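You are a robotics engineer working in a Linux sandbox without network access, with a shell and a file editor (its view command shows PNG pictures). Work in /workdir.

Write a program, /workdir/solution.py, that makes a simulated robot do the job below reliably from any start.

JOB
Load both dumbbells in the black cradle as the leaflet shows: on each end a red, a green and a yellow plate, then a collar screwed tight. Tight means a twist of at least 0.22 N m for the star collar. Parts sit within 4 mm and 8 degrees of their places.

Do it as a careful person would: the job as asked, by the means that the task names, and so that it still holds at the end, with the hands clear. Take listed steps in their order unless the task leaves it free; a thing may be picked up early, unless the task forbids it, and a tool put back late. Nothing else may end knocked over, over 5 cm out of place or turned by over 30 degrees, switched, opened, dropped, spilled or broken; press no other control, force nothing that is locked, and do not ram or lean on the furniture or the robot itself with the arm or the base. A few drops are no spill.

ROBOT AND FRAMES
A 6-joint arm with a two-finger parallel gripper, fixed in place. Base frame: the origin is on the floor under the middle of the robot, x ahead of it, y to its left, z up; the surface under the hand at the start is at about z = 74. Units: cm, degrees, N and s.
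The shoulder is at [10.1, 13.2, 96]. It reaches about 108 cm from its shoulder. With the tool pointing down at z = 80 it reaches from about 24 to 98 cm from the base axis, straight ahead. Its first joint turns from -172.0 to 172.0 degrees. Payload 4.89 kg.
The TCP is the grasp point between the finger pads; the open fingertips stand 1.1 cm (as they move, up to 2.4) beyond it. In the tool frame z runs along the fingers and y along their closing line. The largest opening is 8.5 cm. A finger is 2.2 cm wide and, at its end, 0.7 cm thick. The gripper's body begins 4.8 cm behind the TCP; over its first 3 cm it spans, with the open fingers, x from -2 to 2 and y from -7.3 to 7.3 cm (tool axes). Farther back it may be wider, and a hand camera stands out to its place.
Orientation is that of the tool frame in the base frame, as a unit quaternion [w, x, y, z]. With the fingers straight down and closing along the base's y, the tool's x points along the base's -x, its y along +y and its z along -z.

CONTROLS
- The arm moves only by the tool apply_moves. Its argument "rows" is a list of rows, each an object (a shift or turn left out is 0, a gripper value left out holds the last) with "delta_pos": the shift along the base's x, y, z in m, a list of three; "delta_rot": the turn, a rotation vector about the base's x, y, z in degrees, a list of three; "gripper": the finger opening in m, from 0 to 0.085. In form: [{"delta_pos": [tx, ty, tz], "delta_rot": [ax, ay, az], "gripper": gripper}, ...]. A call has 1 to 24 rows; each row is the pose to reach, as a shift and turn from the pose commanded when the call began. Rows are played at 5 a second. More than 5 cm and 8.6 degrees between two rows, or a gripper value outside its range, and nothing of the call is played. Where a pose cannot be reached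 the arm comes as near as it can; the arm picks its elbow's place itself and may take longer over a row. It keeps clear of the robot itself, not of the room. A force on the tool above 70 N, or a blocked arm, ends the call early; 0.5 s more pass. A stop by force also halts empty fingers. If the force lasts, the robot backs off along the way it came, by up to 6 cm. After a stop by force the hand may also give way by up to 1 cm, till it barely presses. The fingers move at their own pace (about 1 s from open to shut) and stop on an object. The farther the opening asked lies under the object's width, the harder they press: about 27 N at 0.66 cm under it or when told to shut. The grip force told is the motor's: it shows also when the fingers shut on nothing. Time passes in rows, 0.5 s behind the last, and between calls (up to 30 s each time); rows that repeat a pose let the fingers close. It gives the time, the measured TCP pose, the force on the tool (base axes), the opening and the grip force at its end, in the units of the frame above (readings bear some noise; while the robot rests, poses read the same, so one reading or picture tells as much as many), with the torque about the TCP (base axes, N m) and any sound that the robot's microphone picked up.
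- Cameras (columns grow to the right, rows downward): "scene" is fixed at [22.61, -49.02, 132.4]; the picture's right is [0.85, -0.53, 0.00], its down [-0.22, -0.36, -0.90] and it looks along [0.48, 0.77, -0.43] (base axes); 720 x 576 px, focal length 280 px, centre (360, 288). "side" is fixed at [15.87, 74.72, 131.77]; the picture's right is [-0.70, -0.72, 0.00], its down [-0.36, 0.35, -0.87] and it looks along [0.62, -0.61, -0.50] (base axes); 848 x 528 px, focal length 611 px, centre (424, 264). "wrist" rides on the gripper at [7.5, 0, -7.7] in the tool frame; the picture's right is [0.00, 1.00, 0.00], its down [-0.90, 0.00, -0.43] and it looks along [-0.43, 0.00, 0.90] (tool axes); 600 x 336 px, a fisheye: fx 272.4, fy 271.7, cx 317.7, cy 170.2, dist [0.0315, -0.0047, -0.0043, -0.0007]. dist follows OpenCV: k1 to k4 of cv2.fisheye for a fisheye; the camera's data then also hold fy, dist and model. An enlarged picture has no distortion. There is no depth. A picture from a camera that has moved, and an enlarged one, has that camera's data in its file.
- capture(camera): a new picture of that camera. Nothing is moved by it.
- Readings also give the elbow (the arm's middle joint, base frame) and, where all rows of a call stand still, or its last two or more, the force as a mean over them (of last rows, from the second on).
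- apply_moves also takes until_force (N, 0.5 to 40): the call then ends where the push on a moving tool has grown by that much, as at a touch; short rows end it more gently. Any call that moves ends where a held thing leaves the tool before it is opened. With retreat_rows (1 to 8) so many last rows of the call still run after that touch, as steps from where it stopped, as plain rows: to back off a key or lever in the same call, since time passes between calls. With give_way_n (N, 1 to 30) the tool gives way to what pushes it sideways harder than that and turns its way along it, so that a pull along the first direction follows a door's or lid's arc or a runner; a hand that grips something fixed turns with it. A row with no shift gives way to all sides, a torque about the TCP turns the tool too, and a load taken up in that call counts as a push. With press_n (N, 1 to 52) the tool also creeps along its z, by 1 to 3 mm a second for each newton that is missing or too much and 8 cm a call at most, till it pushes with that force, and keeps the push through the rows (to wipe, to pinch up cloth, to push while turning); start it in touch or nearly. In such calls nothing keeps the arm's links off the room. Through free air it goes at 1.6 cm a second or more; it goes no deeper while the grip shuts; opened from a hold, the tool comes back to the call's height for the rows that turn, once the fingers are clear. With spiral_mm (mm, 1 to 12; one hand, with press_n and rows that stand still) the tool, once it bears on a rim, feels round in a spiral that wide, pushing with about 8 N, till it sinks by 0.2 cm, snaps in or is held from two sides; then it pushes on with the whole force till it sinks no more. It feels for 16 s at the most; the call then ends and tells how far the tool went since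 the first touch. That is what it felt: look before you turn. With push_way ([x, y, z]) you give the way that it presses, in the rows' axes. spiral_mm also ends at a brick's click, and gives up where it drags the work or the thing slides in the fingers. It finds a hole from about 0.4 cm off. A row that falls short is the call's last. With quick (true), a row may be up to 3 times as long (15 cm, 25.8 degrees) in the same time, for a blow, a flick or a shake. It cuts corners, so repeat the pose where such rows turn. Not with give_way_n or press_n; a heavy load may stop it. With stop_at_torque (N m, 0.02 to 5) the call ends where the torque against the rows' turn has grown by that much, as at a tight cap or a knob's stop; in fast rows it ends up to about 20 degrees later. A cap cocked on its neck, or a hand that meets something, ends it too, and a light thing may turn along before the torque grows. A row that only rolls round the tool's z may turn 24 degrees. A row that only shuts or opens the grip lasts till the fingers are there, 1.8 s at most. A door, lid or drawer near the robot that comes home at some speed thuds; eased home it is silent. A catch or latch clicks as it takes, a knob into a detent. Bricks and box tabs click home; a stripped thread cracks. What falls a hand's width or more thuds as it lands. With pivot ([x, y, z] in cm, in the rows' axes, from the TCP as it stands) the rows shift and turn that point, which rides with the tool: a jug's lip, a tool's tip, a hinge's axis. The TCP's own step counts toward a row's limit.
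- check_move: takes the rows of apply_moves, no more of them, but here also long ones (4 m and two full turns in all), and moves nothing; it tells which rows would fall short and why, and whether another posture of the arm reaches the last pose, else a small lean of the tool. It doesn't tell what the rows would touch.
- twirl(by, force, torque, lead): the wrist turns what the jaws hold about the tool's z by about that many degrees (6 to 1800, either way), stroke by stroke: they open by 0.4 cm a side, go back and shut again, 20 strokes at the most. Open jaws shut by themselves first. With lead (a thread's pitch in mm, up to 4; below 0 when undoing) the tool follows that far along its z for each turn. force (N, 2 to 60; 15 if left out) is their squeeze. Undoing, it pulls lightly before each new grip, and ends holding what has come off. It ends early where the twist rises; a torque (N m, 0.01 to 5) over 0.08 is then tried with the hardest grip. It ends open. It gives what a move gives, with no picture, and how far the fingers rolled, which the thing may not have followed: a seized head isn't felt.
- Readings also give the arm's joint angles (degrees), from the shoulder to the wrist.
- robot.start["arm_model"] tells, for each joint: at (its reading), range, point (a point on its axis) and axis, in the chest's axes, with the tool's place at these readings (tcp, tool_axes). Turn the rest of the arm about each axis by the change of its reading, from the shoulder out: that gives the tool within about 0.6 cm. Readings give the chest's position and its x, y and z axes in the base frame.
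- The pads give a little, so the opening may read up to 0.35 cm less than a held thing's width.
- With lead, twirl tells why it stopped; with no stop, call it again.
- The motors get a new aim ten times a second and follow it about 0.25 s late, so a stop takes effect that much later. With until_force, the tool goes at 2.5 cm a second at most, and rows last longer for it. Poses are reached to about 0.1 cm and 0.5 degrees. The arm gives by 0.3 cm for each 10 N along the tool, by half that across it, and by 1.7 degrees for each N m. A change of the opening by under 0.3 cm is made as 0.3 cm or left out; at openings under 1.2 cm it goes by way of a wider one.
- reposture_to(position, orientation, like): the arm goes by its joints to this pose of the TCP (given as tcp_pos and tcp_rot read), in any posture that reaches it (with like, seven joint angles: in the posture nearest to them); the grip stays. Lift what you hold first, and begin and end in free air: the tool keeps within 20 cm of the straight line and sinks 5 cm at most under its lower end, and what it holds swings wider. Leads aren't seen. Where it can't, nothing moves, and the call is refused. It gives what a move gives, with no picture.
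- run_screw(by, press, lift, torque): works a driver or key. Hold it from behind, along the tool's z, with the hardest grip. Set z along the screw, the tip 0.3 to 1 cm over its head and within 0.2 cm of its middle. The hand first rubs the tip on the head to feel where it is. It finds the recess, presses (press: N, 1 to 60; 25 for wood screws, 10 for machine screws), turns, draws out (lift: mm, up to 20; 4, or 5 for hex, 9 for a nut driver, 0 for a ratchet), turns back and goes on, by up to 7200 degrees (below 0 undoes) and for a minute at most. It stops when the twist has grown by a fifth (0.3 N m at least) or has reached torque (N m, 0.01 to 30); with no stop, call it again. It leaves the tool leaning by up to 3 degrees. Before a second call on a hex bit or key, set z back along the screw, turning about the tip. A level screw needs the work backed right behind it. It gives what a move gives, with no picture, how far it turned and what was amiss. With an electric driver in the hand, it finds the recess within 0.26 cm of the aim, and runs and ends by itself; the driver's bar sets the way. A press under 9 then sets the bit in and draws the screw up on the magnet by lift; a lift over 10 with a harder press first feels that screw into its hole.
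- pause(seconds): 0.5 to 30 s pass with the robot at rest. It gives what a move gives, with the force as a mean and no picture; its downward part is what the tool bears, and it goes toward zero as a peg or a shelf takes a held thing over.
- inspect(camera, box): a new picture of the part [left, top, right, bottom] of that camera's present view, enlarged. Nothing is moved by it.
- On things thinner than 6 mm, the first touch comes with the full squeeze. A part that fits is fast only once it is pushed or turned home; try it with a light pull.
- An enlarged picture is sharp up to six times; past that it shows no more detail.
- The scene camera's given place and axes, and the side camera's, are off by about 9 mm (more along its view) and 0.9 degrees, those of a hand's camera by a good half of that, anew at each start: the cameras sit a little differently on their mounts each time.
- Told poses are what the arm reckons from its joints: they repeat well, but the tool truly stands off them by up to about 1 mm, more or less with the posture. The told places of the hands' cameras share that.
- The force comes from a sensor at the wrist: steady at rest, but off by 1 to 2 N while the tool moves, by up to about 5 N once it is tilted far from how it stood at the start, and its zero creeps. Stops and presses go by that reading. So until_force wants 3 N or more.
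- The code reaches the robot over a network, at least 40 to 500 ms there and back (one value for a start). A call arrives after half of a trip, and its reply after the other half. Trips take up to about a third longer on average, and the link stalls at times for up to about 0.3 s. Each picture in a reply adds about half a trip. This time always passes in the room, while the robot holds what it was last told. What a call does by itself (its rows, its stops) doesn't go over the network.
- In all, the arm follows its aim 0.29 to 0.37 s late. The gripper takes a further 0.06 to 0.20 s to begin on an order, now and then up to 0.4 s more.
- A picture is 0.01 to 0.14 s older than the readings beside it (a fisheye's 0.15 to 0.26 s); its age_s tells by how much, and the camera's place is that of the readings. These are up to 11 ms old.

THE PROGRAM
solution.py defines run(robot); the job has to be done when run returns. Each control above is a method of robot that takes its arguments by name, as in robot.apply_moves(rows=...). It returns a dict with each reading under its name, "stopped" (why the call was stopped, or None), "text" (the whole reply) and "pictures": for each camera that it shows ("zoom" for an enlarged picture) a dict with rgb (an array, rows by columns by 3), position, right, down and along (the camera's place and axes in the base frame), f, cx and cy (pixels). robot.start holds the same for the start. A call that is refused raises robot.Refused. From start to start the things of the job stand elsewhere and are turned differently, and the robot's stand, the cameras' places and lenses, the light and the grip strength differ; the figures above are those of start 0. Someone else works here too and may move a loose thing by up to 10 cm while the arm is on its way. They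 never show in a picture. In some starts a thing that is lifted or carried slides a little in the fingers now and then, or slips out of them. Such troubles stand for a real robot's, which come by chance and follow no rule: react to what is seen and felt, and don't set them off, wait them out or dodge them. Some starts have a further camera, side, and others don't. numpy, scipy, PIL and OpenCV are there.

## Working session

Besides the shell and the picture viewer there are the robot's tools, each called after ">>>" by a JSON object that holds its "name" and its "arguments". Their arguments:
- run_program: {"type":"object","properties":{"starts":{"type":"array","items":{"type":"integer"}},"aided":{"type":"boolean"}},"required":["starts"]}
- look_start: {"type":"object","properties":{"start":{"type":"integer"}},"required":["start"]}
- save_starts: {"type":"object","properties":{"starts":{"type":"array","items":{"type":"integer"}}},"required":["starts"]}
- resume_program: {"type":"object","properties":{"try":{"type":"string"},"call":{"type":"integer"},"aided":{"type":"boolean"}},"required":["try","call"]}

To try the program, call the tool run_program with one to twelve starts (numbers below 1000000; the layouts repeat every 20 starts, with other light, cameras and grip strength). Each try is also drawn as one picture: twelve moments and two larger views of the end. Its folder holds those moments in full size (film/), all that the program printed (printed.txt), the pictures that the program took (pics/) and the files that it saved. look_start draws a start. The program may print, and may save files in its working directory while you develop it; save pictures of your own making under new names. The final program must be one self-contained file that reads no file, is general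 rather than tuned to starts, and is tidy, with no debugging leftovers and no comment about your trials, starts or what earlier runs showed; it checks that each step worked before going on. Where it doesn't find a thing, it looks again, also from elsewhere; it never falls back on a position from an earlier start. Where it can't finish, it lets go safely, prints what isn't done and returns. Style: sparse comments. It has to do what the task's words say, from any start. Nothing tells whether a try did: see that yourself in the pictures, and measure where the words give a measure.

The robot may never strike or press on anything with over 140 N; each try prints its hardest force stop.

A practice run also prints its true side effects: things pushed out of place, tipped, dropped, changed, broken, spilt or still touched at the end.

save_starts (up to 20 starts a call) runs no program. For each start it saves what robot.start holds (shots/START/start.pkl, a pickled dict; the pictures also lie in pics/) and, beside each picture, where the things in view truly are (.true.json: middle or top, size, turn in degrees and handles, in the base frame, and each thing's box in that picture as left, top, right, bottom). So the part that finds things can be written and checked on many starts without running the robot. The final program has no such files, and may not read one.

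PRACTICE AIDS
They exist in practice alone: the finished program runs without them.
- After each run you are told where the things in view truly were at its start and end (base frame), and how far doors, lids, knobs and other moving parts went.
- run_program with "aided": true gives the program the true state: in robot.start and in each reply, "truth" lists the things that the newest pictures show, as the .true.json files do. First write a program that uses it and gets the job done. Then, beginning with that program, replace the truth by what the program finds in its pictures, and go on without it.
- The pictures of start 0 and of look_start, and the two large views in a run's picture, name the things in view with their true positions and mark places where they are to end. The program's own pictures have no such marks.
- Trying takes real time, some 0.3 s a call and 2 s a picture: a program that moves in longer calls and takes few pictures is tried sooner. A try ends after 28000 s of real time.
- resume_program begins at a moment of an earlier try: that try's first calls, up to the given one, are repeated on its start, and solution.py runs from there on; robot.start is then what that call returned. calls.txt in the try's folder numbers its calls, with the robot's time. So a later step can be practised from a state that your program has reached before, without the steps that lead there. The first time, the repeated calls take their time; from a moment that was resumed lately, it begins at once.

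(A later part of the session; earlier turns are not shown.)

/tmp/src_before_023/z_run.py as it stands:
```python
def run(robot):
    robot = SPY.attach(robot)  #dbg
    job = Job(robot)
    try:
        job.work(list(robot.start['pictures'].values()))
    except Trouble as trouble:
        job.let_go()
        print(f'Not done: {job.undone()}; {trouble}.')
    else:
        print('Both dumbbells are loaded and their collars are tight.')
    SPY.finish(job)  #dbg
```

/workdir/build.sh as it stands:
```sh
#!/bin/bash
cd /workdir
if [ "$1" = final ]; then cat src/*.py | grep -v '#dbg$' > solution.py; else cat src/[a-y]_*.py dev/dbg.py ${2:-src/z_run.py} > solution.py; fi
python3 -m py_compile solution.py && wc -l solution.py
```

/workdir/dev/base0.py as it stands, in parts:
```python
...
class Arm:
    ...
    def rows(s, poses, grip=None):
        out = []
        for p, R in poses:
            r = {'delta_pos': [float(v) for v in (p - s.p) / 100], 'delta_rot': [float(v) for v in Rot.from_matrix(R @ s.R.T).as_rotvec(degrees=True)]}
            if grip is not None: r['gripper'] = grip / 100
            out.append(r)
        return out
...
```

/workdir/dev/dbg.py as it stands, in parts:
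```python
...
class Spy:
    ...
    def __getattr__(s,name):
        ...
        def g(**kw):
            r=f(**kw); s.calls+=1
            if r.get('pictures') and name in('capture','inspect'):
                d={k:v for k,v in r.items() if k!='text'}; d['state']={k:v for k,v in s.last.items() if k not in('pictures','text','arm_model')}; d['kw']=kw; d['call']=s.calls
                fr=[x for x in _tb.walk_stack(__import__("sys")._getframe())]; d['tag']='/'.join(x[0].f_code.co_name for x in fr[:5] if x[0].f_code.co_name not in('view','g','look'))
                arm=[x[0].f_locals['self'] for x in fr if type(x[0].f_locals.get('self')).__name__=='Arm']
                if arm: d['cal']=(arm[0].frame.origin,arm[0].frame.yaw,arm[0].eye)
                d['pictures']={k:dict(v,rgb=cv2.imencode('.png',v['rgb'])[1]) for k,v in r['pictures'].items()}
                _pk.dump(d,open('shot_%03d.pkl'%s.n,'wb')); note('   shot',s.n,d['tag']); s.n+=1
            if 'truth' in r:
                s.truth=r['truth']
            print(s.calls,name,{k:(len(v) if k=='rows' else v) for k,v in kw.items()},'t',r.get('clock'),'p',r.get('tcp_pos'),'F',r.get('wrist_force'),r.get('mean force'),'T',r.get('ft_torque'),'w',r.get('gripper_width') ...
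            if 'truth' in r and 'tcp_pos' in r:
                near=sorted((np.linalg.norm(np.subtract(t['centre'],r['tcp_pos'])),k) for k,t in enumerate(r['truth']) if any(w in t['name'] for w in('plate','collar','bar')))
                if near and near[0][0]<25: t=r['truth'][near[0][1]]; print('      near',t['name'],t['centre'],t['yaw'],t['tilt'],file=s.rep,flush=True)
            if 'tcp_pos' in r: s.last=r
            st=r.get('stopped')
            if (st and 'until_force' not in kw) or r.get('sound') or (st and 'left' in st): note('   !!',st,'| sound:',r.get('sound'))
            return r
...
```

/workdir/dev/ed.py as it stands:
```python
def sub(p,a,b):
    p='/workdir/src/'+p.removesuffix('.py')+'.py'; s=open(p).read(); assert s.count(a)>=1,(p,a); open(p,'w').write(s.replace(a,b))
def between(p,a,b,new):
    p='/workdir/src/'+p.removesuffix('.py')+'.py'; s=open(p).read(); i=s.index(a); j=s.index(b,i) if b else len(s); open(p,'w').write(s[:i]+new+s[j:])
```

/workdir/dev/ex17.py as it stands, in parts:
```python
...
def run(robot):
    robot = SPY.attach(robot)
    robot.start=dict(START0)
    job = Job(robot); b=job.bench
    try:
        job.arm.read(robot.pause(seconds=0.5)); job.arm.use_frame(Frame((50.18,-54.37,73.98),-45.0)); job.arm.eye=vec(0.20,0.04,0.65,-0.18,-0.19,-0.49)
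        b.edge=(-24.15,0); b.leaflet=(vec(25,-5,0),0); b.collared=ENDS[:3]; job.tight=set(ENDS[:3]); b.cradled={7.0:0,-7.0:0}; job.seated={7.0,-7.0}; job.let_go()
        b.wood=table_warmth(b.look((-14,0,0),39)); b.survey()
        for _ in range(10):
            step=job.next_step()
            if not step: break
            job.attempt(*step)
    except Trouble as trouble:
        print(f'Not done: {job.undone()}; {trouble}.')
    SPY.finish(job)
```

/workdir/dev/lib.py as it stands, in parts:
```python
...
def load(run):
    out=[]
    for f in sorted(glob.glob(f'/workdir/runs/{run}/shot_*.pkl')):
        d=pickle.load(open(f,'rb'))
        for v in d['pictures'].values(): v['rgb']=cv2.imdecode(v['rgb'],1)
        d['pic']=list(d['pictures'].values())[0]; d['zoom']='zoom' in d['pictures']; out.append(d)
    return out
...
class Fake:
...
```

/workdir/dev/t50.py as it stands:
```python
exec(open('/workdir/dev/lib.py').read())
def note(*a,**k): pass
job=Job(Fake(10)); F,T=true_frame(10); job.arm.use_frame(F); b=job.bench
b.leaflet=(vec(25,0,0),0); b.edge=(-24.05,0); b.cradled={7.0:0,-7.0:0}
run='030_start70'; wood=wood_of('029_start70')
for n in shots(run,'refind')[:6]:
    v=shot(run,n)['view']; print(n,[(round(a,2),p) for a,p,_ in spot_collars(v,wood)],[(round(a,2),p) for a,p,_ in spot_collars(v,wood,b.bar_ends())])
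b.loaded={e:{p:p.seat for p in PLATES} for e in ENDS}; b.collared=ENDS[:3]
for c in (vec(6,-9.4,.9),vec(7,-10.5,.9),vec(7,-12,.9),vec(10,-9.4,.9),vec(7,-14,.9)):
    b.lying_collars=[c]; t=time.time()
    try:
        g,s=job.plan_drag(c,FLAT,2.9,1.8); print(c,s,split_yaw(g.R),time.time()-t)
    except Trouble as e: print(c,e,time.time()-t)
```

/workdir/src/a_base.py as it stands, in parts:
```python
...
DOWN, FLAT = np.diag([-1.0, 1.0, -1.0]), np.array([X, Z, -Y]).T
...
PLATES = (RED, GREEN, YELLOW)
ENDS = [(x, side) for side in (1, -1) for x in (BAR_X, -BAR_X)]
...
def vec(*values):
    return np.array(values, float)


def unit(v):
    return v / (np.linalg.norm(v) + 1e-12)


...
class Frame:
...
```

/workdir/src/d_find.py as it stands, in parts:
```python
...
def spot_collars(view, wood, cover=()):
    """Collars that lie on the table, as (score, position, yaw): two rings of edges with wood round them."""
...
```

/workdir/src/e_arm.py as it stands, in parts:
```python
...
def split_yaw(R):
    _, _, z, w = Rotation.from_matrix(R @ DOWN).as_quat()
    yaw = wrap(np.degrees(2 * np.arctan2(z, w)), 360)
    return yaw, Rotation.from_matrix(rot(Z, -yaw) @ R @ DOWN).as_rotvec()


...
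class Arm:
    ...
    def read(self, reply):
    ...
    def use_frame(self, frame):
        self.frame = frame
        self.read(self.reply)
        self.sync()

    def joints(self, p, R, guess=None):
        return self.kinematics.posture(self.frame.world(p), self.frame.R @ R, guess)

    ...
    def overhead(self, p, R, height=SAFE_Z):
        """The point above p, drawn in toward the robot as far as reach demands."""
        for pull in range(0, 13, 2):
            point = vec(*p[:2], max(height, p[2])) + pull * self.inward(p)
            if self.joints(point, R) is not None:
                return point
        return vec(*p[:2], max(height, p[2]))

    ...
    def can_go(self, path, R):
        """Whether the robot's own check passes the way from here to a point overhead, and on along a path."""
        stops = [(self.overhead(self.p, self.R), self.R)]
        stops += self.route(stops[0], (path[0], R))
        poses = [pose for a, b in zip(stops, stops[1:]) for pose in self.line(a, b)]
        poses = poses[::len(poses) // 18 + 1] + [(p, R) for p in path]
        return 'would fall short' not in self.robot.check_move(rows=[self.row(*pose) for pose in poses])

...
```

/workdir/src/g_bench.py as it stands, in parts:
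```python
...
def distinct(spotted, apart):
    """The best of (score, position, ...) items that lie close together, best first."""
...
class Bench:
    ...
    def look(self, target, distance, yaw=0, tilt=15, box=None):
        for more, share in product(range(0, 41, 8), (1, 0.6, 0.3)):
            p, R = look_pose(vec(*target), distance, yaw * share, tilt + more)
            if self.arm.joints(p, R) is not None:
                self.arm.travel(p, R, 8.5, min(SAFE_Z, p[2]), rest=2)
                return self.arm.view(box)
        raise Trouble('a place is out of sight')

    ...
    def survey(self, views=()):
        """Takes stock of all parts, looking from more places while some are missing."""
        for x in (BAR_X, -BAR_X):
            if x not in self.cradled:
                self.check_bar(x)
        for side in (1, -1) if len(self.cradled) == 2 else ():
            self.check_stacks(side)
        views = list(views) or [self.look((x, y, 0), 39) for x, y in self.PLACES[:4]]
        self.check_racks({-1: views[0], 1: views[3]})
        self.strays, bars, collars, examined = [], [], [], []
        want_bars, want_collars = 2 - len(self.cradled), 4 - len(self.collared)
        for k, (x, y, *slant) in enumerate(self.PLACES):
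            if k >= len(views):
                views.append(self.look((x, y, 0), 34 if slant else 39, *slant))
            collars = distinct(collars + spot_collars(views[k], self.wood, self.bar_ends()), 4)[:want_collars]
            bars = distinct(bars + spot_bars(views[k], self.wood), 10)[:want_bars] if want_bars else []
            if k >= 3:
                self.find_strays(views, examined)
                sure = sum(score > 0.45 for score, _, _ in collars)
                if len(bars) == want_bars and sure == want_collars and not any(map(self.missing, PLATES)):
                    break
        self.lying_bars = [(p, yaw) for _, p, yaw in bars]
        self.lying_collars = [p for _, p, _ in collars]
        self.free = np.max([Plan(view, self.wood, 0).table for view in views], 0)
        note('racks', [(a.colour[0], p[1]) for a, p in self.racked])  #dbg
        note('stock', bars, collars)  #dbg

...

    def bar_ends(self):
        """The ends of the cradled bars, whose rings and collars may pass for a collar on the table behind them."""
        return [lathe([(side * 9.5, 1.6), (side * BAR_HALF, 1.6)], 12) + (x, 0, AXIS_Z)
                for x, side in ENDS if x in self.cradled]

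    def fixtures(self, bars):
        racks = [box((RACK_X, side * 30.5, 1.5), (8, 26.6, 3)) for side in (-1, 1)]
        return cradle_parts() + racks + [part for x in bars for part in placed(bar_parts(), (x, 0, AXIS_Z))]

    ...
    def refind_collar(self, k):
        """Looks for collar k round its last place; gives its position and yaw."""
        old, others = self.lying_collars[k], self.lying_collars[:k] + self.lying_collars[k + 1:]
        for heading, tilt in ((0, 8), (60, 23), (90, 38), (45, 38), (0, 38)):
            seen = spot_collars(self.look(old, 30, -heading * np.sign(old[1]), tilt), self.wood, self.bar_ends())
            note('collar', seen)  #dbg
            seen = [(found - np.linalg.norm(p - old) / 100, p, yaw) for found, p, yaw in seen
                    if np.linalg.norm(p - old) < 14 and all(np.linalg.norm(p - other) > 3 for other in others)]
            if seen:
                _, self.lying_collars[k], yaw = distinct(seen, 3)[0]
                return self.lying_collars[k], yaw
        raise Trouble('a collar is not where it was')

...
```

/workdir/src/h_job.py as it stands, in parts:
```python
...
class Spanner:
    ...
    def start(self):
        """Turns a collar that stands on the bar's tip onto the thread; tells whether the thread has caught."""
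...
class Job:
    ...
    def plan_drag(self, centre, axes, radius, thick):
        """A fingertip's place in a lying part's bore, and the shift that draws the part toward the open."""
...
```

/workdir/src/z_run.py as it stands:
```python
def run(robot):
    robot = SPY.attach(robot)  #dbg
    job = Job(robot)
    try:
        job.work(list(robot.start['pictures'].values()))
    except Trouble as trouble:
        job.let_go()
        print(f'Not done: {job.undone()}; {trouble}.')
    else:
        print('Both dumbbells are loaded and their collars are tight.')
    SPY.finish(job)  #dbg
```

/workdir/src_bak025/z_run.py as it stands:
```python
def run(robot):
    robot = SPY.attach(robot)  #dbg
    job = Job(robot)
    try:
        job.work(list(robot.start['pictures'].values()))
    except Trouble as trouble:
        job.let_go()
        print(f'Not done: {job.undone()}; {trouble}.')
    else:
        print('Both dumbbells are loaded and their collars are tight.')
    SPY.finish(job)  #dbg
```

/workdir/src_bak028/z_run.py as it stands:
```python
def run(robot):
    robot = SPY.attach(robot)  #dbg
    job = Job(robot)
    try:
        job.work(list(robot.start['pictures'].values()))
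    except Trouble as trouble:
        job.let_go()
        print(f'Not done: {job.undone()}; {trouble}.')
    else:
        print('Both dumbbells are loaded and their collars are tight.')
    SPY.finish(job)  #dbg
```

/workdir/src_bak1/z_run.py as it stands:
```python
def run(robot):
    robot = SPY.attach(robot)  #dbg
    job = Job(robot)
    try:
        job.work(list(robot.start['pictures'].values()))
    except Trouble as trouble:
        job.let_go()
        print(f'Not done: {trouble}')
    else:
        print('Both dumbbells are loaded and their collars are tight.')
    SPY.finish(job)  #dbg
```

```bash
cd /workdir && python3 - <<'E'
exec(open('/workdir/dev/ed.py').read())
G='g_bench'
between(G,"    def bar_ends(self):","    def fixtures(self, bars):","")
sub(G,"""            seen = spot_collars(self.look(old, 30, -heading * np.sign(old[1]), tilt), self.wood, self.bar_ends())""","""            view = self.look(old, 30, -heading * np.sign(old[1]), tilt)
            seen = spot_collars(view, self.wood, self.fixtures(self.cradled))""")
sub(G,"""            collars = distinct(collars + spot_collars(views[k], self.wood, self.bar_ends()), 4)[:want_collars]""","""            collars += spot_collars(views[k], self.wood, self.fixtures(self.cradled))
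            collars = distinct(collars, 4)[:want_collars]""")
E
sed -i 's/b.bar_ends()/b.fixtures(b.cradled)/; /^for c in/,$d' dev/t50.py; python3 dev/t50.py; ./build.sh dbg dev/ex17.py
```

```text
15 [] []
16 [] []
17 [(0.46, array([ 5.9 , -9.54,  0.9 ])), (0.51, array([ 7.92, -3.93,  0.9 ]))] [(0.46, array([ 5.9 , -9.54,  0.9 ]))]
18 [] []
19 [] []
20 [(0.51, array([ 6.02, -9.28,  0.9 ])), (0.48, array([ 8.09, -3.73,  0.9 ]))] [(0.51, array([ 6.02, -9.28,  0.9 ]))]
2061 solution.py
```

>>> {"name": "resume_program", "arguments": {"try": "029_start70", "call": 935, "aided": true}}

```text
start 70: the program ran to its end; ended at 2647 s after 526 calls; force stops 0; side effects: none; picture: runs/031_start70/film.png
truly, at the start (base frame, cm): dumbbell bar middle [63.7, -29.7, 76.1], turned 131.0 degrees; large red plate middle [81.8, -33.5, 80.3], turned 0.0 degrees; medium green plate middle [84.9, -30.4, 79.6], turned 0.0 degrees; small yellow plate middle [78.6, -36.6, 78.6], turned 0.0 degrees; large red plate middle [69.3, -45.9, 80.3], turned 0.0 degrees; medium green plate middle [75.5, -39.7, 79.6], turned 0.0 degrees; small yellow plate middle [72.4, -42.8, 78.6], turned 0.0 degrees; dumbbell bar middle [24.4, -69.7, 76.1], turned 65.0 degrees; large red plate middle [35.5, -79.7, 80.3], turned 0.0 degrees; medium green plate middle [38.6, -76.6, 79.6], turned 0.0 degrees; small yellow plate middle [41.7, -73.5, 78.6], turned 0.0 degrees; large red plate middle [32.4, -82.9, 80.3], turned 0.0 degrees; medium green plate middle [29.3, -86.0, 79.6], turned 0.0 degrees; small yellow plate middle [26.2, -89.1, 78.6], turned 0.0 degrees; star collar middle [34.5, -52.9, 74.9], turned -91.0 degrees; star collar middle [69.7, -58.4, 74.9], turned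 -107.0 degrees
truly, at the end (base frame, cm): dumbbell bar middle [45.2, -49.5, 84.5], turned -45.0 degrees; large red plate middle [50.6, -44.3, 84.4], turned -45.0 degrees; medium green plate middle [51.5, -43.3, 84.4], turned -45.0 degrees; small yellow plate middle [52.4, -42.5, 84.4], turned -45.0 degrees; large red plate middle [60.3, -54.1, 84.5], turned 135.0 degrees; medium green plate middle [61.3, -53.2, 84.5], turned 135.0 degrees; small yellow plate middle [62.1, -52.3, 84.5], turned 135.0 degrees; dumbbell bar middle [55.1, -59.5, 84.5], turned 135.0 degrees; large red plate middle [49.8, -64.8, 84.6], turned 135.0 degrees; medium green plate middle [48.8, -65.7, 84.5], turned 135.0 degrees; small yellow plate middle [47.9, -66.5, 84.5], turned 135.0 degrees; large red plate middle [39.9, -54.8, 84.4], turned -45.0 degrees; medium green plate middle [38.9, -55.8, 84.4], turned -45.0 degrees; small yellow plate middle [38.1, -56.6, 84.4], turned -45.0 degrees; star collar middle [63.2, -51.3, 84.5], turned -45.0 degrees; star collar middle [53.4, -41.4, 84.5], turned -45.0 degrees
Setback in mount_collar: a part lies where the hand has no room.
Setback in mount_collar: a part lies where the hand has no room.
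Setback in mount_collar: a part lies where the hand has no room.
Setback in mount_collar: a part lies where the hand has no room.
Setback in mount_collar: a part lies where the hand has no room.
Setback in mount_collar: a part lies where the hand has no room.
Setback in mount_collar: a part lies where the hand has no room.
Setback in mount_collar: a part lies where the hand has no room.
```

```bash
cd /workdir && ./build.sh; grep -v "shot\|cradled\|racks\| stack" runs/031_start70/log.txt | grep -v "collar ()" | head -40 | cut -c1-200; grep -c check_move runs/031_start70/replies.txt
```

```text
2055 solution.py
  24 1907.8 stock () ((0.49 [6.12 -9.35 0.90] -6.63))
  24 1907.8 STEP mount_collar ((-7.00 -1))
  32 1921.8 collar ((0.50 [6.01 -9.27 0.90] -7.70))
  39 1935.5 collar ((0.47 [5.86 -9.60 0.90] -6.88))
  61 1935.5 TROUBLE a part lies where the hand has no room
  92 2003.8 stock () ((0.43 [6.19 -10.09 0.90] 12.03))
  92 2003.8 STEP mount_collar ((-7.00 -1))
 101 2020.4 collar ((0.41 [6.14 -9.94 0.90] 14.42))
 108 2034.1 collar ((0.44 [6.01 -9.72 0.90] -5.36))
 122 2034.1 TROUBLE a part lies where the hand has no room
 153 2101.4 stock () ((0.43 [5.82 -9.92 0.90] -16.49))
 153 2101.4 STEP mount_collar ((-7.00 -1))
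 162 2118.0 collar ((0.53 [6.03 -9.23 0.90] -6.97))
 169 2131.7 collar ((0.44 [6.09 -9.90 0.90] 13.33))
 187 2131.7 TROUBLE a part lies where the hand has no room
 201 2161.0 stock () ((0.45 [6.17 -9.30 0.90] -5.76))
 201 2161.0 STEP mount_collar ((-7.00 -1))
 209 2178.5 collar ((0.46 [5.92 -9.63 0.90] -3.91))
 216 2192.2 collar ((0.52 [6.02 -9.32 0.90] -6.37))
 231 2192.2 TROUBLE a part lies where the hand has no room
 251 2235.2 stock () ((0.47 [6.11 -9.36 0.90] -67.09))
 251 2235.2 STEP mount_collar ((-7.00 -1))
 259 2248.9 collar ((0.52 [6.05 -9.23 0.90] -5.95))
 266 2262.6 collar ((0.52 [6.05 -9.25 0.90] -6.94))
 281 2262.6 TROUBLE a part lies where the hand has no room
 301 2305.6 stock () ((0.49 [6.12 -9.35 0.90] -6.20))
 301 2305.6 STEP mount_collar ((-7.00 -1))
 309 2319.7 collar ((0.53 [6.01 -9.30 0.90] -6.06))
 316 2333.5 collar ((0.42 [6.14 -9.99 0.90] 10.25))
 339 2333.5 TROUBLE a part lies where the hand has no room
 359 2381.8 stock () ((0.46 [5.69 -9.88 0.90] 0.84))
 359 2381.8 STEP mount_collar ((-7.00 -1))
 367 2395.7 collar ((0.47 [5.98 -9.27 0.90] -5.50))
 374 2409.6 collar ((0.49 [6.01 -9.25 0.90] -7.54))
 389 2409.6 TROUBLE a part lies where the hand has no room
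 403 2437.6 stock () ((0.45 [6.19 -9.33 0.90] -5.44))
 403 2437.6 STEP mount_collar ((-7.00 -1))
 411 2455.1 collar ((0.50 [6.03 -9.29 0.90] -6.87))
 418 2468.7 collar ((0.50 [6.02 -9.27 0.90] -5.93))
 433 2468.7 TROUBLE a part lies where the hand has no room
147
```

```bash
cd /workdir && cat > dev/t50.py <<'E'
exec(open('/workdir/dev/lib.py').read())
def note(*a,**k): pass
f=Fake(10); f.start=pickle.load(open('runs/029_start70/start.pkl','rb'))
job=Job(f); job.arm.use_frame(Frame((50.18,-54.37,73.98),-45.0)); b=job.bench; a=job.arm
b.leaflet=(vec(25,-5,0),0); b.edge=(-24.05,0); b.cradled={7.0:0,-7.0:0}
b.loaded={e:{p:p.seat for p in PLATES} for e in ENDS}; b.collared=ENDS[:3]
c=vec(6.02,-9.3,.9); b.lying_collars=[c]
g,s=job.plan_drag(c,FLAT,2.9,1.8); print(c,s,split_yaw(g.R))
for p in (a.overhead(g.near,g.R),g.near,g.p,g.p+s,g.near+s): print(p,a.joints(p,g.R))
E
python3 dev/t50.py; grep check_move runs/031_start70/replies.txt | head -3;  grep -i "check_move" runs/031_start70/calls.txt | head -3
```

```text
[ 6.02 -9.3   0.9 ] [-8.66 -5.    0.  ] (np.float64(-111.26349469182492), array([ 0.14,  0.96, -0.  ]))
[  1.54 -16.88  23.  ] [-89.53  39.67  72.21  91.03  36.9   56.26]
[  1.54 -16.88   8.48] [-89.53  49.72  77.83 106.7   36.9   56.26]
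[  5.22 -10.39   3.43] [-83.79  54.75  79.28 120.74  35.21  65.59]
[ -3.44 -15.39   3.43] [-91.58  49.1   88.35 114.1   37.67  53.12]
[ -7.12 -21.88   8.48] [-97.45  45.11  84.49  99.76  40.3   44.77]
40 check_move {'rows': 18} t None p None F None None T None w None | None | None
41 check_move {'rows': 19} t None p None F None None T None w None | None | None
42 check_move {'rows': 18} t None p None F None None T None w None | None | None
27 50.9 s check_move
30 54.3 s check_move
31 54.4 s check_move
```

```bash
cd /workdir && sed -i "s/            if 'tcp_pos' in r: s.last=r/            if 'would fall short' in r: print('      short',r['would fall short'],file=s.rep,flush=True)\n            if 'tcp_pos' in r: s.last=r/" dev/dbg.py && sed -i 's/range(10):/range(1):/' dev/ex17.py && ./build.sh dbg dev/ex17.py
```

```text
2062 solution.py
```

>>> {"name": "resume_program", "arguments": {"try": "029_start70", "call": 935, "aided": true}}

```text
start 70: the program ran to its end; ended at 2006 s after 86 calls; force stops 0; side effects: none; picture: runs/032_start70/film.png
truly, at the start (base frame, cm): dumbbell bar middle [63.7, -29.7, 76.1], turned 131.0 degrees; large red plate middle [81.8, -33.5, 80.3], turned 0.0 degrees; medium green plate middle [84.9, -30.4, 79.6], turned 0.0 degrees; small yellow plate middle [78.6, -36.6, 78.6], turned 0.0 degrees; large red plate middle [69.3, -45.9, 80.3], turned 0.0 degrees; medium green plate middle [75.5, -39.7, 79.6], turned 0.0 degrees; small yellow plate middle [72.4, -42.8, 78.6], turned 0.0 degrees; dumbbell bar middle [24.4, -69.7, 76.1], turned 65.0 degrees; large red plate middle [35.5, -79.7, 80.3], turned 0.0 degrees; medium green plate middle [38.6, -76.6, 79.6], turned 0.0 degrees; small yellow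 plate middle [41.7, -73.5, 78.6], turned 0.0 degrees; large red plate middle [32.4, -82.9, 80.3], turned 0.0 degrees; medium green plate middle [29.3, -86.0, 79.6], turned 0.0 degrees; small yellow plate middle [26.2, -89.1, 78.6], turned 0.0 degrees; star collar middle [34.5, -52.9, 74.9], turned -91.0 degrees; star collar middle [69.7, -58.4, 74.9], turned -107.0 degrees
truly, at the end (base frame, cm): dumbbell bar middle [45.2, -49.5, 84.5], turned -45.0 degrees; large red plate middle [50.6, -44.3, 84.4], turned -45.0 degrees; medium green plate middle [51.5, -43.3, 84.4], turned -45.0 degrees; small yellow plate middle [52.4, -42.5, 84.4], turned -45.0 degrees; large red plate middle [60.3, -54.1, 84.5], turned 135.0 degrees; medium green plate middle [61.3, -53.2, 84.5], turned 135.0 degrees; small yellow plate middle [62.1, -52.3, 84.5], turned 135.0 degrees; dumbbell bar middle [55.1, -59.5, 84.5], turned 135.0 degrees; large red plate middle [49.8, -64.8, 84.6], turned 135.0 degrees; medium green plate middle [48.8, -65.7, 84.5], turned 135.0 degrees; small yellow plate middle [47.9, -66.5, 84.5], turned 135.0 degrees; large red plate middle [39.9, -54.8, 84.4], turned -45.0 degrees; medium green plate middle [38.9, -55.8, 84.4], turned -45.0 degrees; small yellow plate middle [38.1, -56.6, 84.4], turned -45.0 degrees; star collar middle [63.2, -51.3, 84.5], turned -45.0 degrees; star collar middle [53.4, -41.4, 84.5], turned -45.0 degrees
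Setback in mount_collar: a part lies where the hand has no room.
```

```bash
cd /workdir && ./build.sh; grep "short" runs/032_start70/replies.txt | cut -c1-260 | head -12
```

```text
2056 solution.py
      short row 12, 13, 14, 15, 16, 17, 18 (row 12: joint 6 at its end (1 is at the shoulder); short by 0.2 cm and 112.0 degrees; another posture of the arm reaches the last pose)
      short row 12, 13, 14, 15, 16, 17, 18, 19 (row 12: joint 6 at its end (1 is at the shoulder); short by 0.3 cm and 113.0 degrees; another posture of the arm reaches the last pose)
      short row 11, 12, 13, 14, 15, 16, 17, 18, 19 (row 11: joint 6 at its end (1 is at the shoulder); short by 0.3 cm and 128.0 degrees; another posture of the arm reaches the last pose)
      short row 12, 13, 14, 15, 16, 17, 18 (row 12: joint 6 at its end (1 is at the shoulder); short by 0.2 cm and 112.0 degrees; another posture of the arm reaches the last pose)
      short row 12, 13, 14, 15, 16, 17, 18, 19 (row 12: joint 6 at its end (1 is at the shoulder); short by 0.3 cm and 113.0 degrees; another posture of the arm reaches the last pose)
      short row 11, 12, 13, 14, 15, 16, 17, 18, 19 (row 11: joint 6 at its end (1 is at the shoulder); short by 0.3 cm and 128.0 degrees; another posture of the arm reaches the last pose)
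      short row 12, 13, 14, 15, 16, 17, 18 (row 12: joint 6 at its end (1 is at the shoulder); short by 0.2 cm and 112.0 degrees; another posture of the arm reaches the last pose)
      short row 12, 13, 14, 15, 16, 17, 18 (row 12: joint 6 at its end (1 is at the shoulder); short by 0.2 cm and 112.0 degrees; another posture of the arm reaches the last pose)
      short row 11, 12, 13, 14, 15, 16, 17, 18, 19 (row 11: joint 6 at its end (1 is at the shoulder); short by 0.3 cm and 128.0 degrees; another posture of the arm reaches the last pose)
      short row 12, 13, 14, 15, 16, 17, 18 (row 12: joint 6 at its end (1 is at the shoulder); short by 0.2 cm and 112.0 degrees; another posture of the arm reaches the last pose)
      short row 12, 13, 14, 15, 16, 17, 18 (row 12: joint 6 at its end (1 is at the shoulder); short by 0.2 cm and 112.0 degrees; another posture of the arm reaches the last pose)
      short row 12, 13, 14, 15, 16, 17, 18 (row 12: joint 6 at its end (1 is at the shoulder); short by 0.2 cm and 112.0 degrees; another posture of the arm reaches the last pose)
```

```bash
cd /workdir && python3 - <<'E'
exec(open('/workdir/dev/ed.py').read())
sub('e_arm',"""        poses = poses[::len(poses) // 18 + 1] + [(p, R) for p in path]
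        return 'would fall short' not in self.robot.check_move(rows=[self.row(*pose) for pose in poses])""","""        rows = [self.row(*pose) for pose in poses[::len(poses) // 18 + 1] + [(p, R) for p in path]]
        for before, row in zip(rows, rows[1:]):
            turn = np.array(row['delta_rot'])
            if np.linalg.norm(turn - before['delta_rot']) > 180:
                row['delta_rot'] = (turn - 360 * unit(turn)).tolist()
        try:
            return 'would fall short' not in self.robot.check_move(rows=rows)
        except self.robot.Refused:
            return False""")
E
sed -i 's/range(1):/range(7):/' dev/ex17.py && ./build.sh dbg dev/ex17.py
```

```text
2069 solution.py
```

>>> {"name": "resume_program", "arguments": {"try": "029_start70", "call": 935, "aided": true}}

```text
start 70: the program ran to its end; ended at 2343 s after 215 calls; force stops 0; side effects: none; picture: runs/033_start70/film.png
truly, at the start (base frame, cm): dumbbell bar middle [63.7, -29.7, 76.1], turned 131.0 degrees; large red plate middle [81.8, -33.5, 80.3], turned 0.0 degrees; medium green plate middle [84.9, -30.4, 79.6], turned 0.0 degrees; small yellow plate middle [78.6, -36.6, 78.6], turned 0.0 degrees; large red plate middle [69.3, -45.9, 80.3], turned 0.0 degrees; medium green plate middle [75.5, -39.7, 79.6], turned 0.0 degrees; small yellow plate middle [72.4, -42.8, 78.6], turned 0.0 degrees; dumbbell bar middle [24.4, -69.7, 76.1], turned 65.0 degrees; large red plate middle [35.5, -79.7, 80.3], turned 0.0 degrees; medium green plate middle [38.6, -76.6, 79.6], turned 0.0 degrees; small yellow plate middle [41.7, -73.5, 78.6], turned 0.0 degrees; large red plate middle [32.4, -82.9, 80.3], turned 0.0 degrees; medium green plate middle [29.3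, -86.0, 79.6], turned 0.0 degrees; small yellow plate middle [26.2, -89.1, 78.6], turned 0.0 degrees; star collar middle [34.5, -52.9, 74.9], turned -91.0 degrees; star collar middle [69.7, -58.4, 74.9], turned -107.0 degrees
truly, at the end (base frame, cm): dumbbell bar middle [45.3, -49.4, 84.5], turned 135.0 degrees; large red plate middle [50.6, -44.1, 84.5], turned 135.0 degrees; medium green plate middle [51.5, -43.1, 84.4], turned 135.0 degrees; small yellow plate middle [52.4, -42.3, 84.4], turned 135.0 degrees; large red plate middle [60.3, -54.1, 84.5], turned 135.0 degrees; medium green plate middle [61.3, -53.2, 84.5], turned 135.0 degrees; small yellow plate middle [62.1, -52.3, 84.5], turned 135.0 degrees; dumbbell bar middle [55.1, -59.5, 84.5], turned 135.0 degrees; large red plate middle [49.8, -64.8, 84.6], turned 135.0 degrees; medium green plate middle [48.8, -65.7, 84.5], turned 135.0 degrees; small yellow plate middle [47.9, -66.5, 84.5], turned 135.0 degrees; large red plate middle [40.0, -54.7, 84.5], turned 135.0 degrees; medium green plate middle [39.0, -55.6, 84.5], turned 135.0 degrees; small yellow plate middle [38.2, -56.5, 84.5], turned 135.0 degrees; star collar middle [63.2, -51.3, 84.5], turned -45.0 degrees; star collar middle [53.4, -41.3, 84.5], turned 135.0 degrees
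```

```bash
cd /workdir && ./build.sh; grep "short" runs/033_start70/replies.txt | cut -c1-260 | head -5; grep -v "shot\|cradled\|racks\| stack\|stroke" runs/033_start70/log.txt | grep -v "collar ()" | head -70 | cut -c1-170
```

```text
2063 solution.py
  35 1932.6 stock () ((0.45 [5.76 -9.69 0.90] -3.47))
  35 1932.6 STEP mount_collar ((-7.00 -1))
  44 1949.1 collar ((0.53 [6.06 -9.25 0.90] -7.16))
  51 1962.9 collar ((0.40 [6.15 -10.02 0.90] 14.30))
  53 1962.9 drag [6.15 -10.02 0.90] [-8.66 -5.00 0.00] (-111.26 [0.14 0.96 -0.00])
  77 2013.1 stock () ((0.70 [-2.44 -14.46 0.90] -6.36))
  77 2013.1 STEP mount_collar ((-7.00 -1))
  81 2023.3 collar ((0.68 [-2.49 -14.53 0.90] -5.56))
  83 2025.7 collar ((0.67 [-2.39 -14.49 0.90] -8.26))
  93 2025.7 grasp [-2.83 -15.05 2.31] (-128.26 [0.00 0.96 -0.00]) [-4.57 -5.79 5.16] 7.00
  97 2036.9 collar again [-2.39 -14.49 0.90] [-2.42 -14.40 0.90] 1.95 0.85
 100 2043.1 take 5.11 [-0.13 -1.40 -1.40]
 108 2064.1 set down [-16.35 12.61 2.31] [0.08 0.04 0.03]
 110 2068.1 STEP mount_collar ((-7.00 -1))
 115 2078.1 collar ((0.78 [-15.98 12.05 0.90] -1.41))
 117 2078.1 grasp [-16.58 12.42 2.31] (148.59 [-0.00 0.96 0.00]) [0.00 0.00 9.00] 7.00
 121 2088.5 collar again [-15.98 12.05 0.90] [-15.93 12.12 0.90] 1.94 0.86 T bench [-6.89 11.45 10.52] tool [8.91 -4.25 4.45] yaw -45.0 tilt 90
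 124 2094.6 take 5.76 [-1.22 -0.52 -2.47]
 131 2111.9 collar in hand -0.10 0.64 0 0.64
 135 2121.5 feel_in [0.00 0.00 0.00] 1.29 0.80 [2.40 -4.11 0.43]
 136 2124.6 started 13.15 [-7.01 -0.00 10.48] 65 -10 [0.31 0.81 -0.68]
 137 2125.9 pull 0.30 3.92
 138 2127.2 pull 0.45 9.25
 193 2302.8 wrench 11.57 [0.42 0.25 0.41 0.35 0.41 0.29 0.44 0.32] 5.16
 205 2327.6 touched (-7.00 -1) 11.16 12.34 [1.79 -3.80 -1.64]
 205 2327.6 shove 0.00 [0.00 0.00 0.00]
 206 2328.8 collar gap -0.02
 206 2328.8 STEP check_dumbbell (7.00)
 211 2337.3 length 7.00 21.21 -0.14
 211 2337.3 STEP check_dumbbell (-7.00)
 215 2342.7 length -7.00 21.18 0.06
 215 2342.7 END
```

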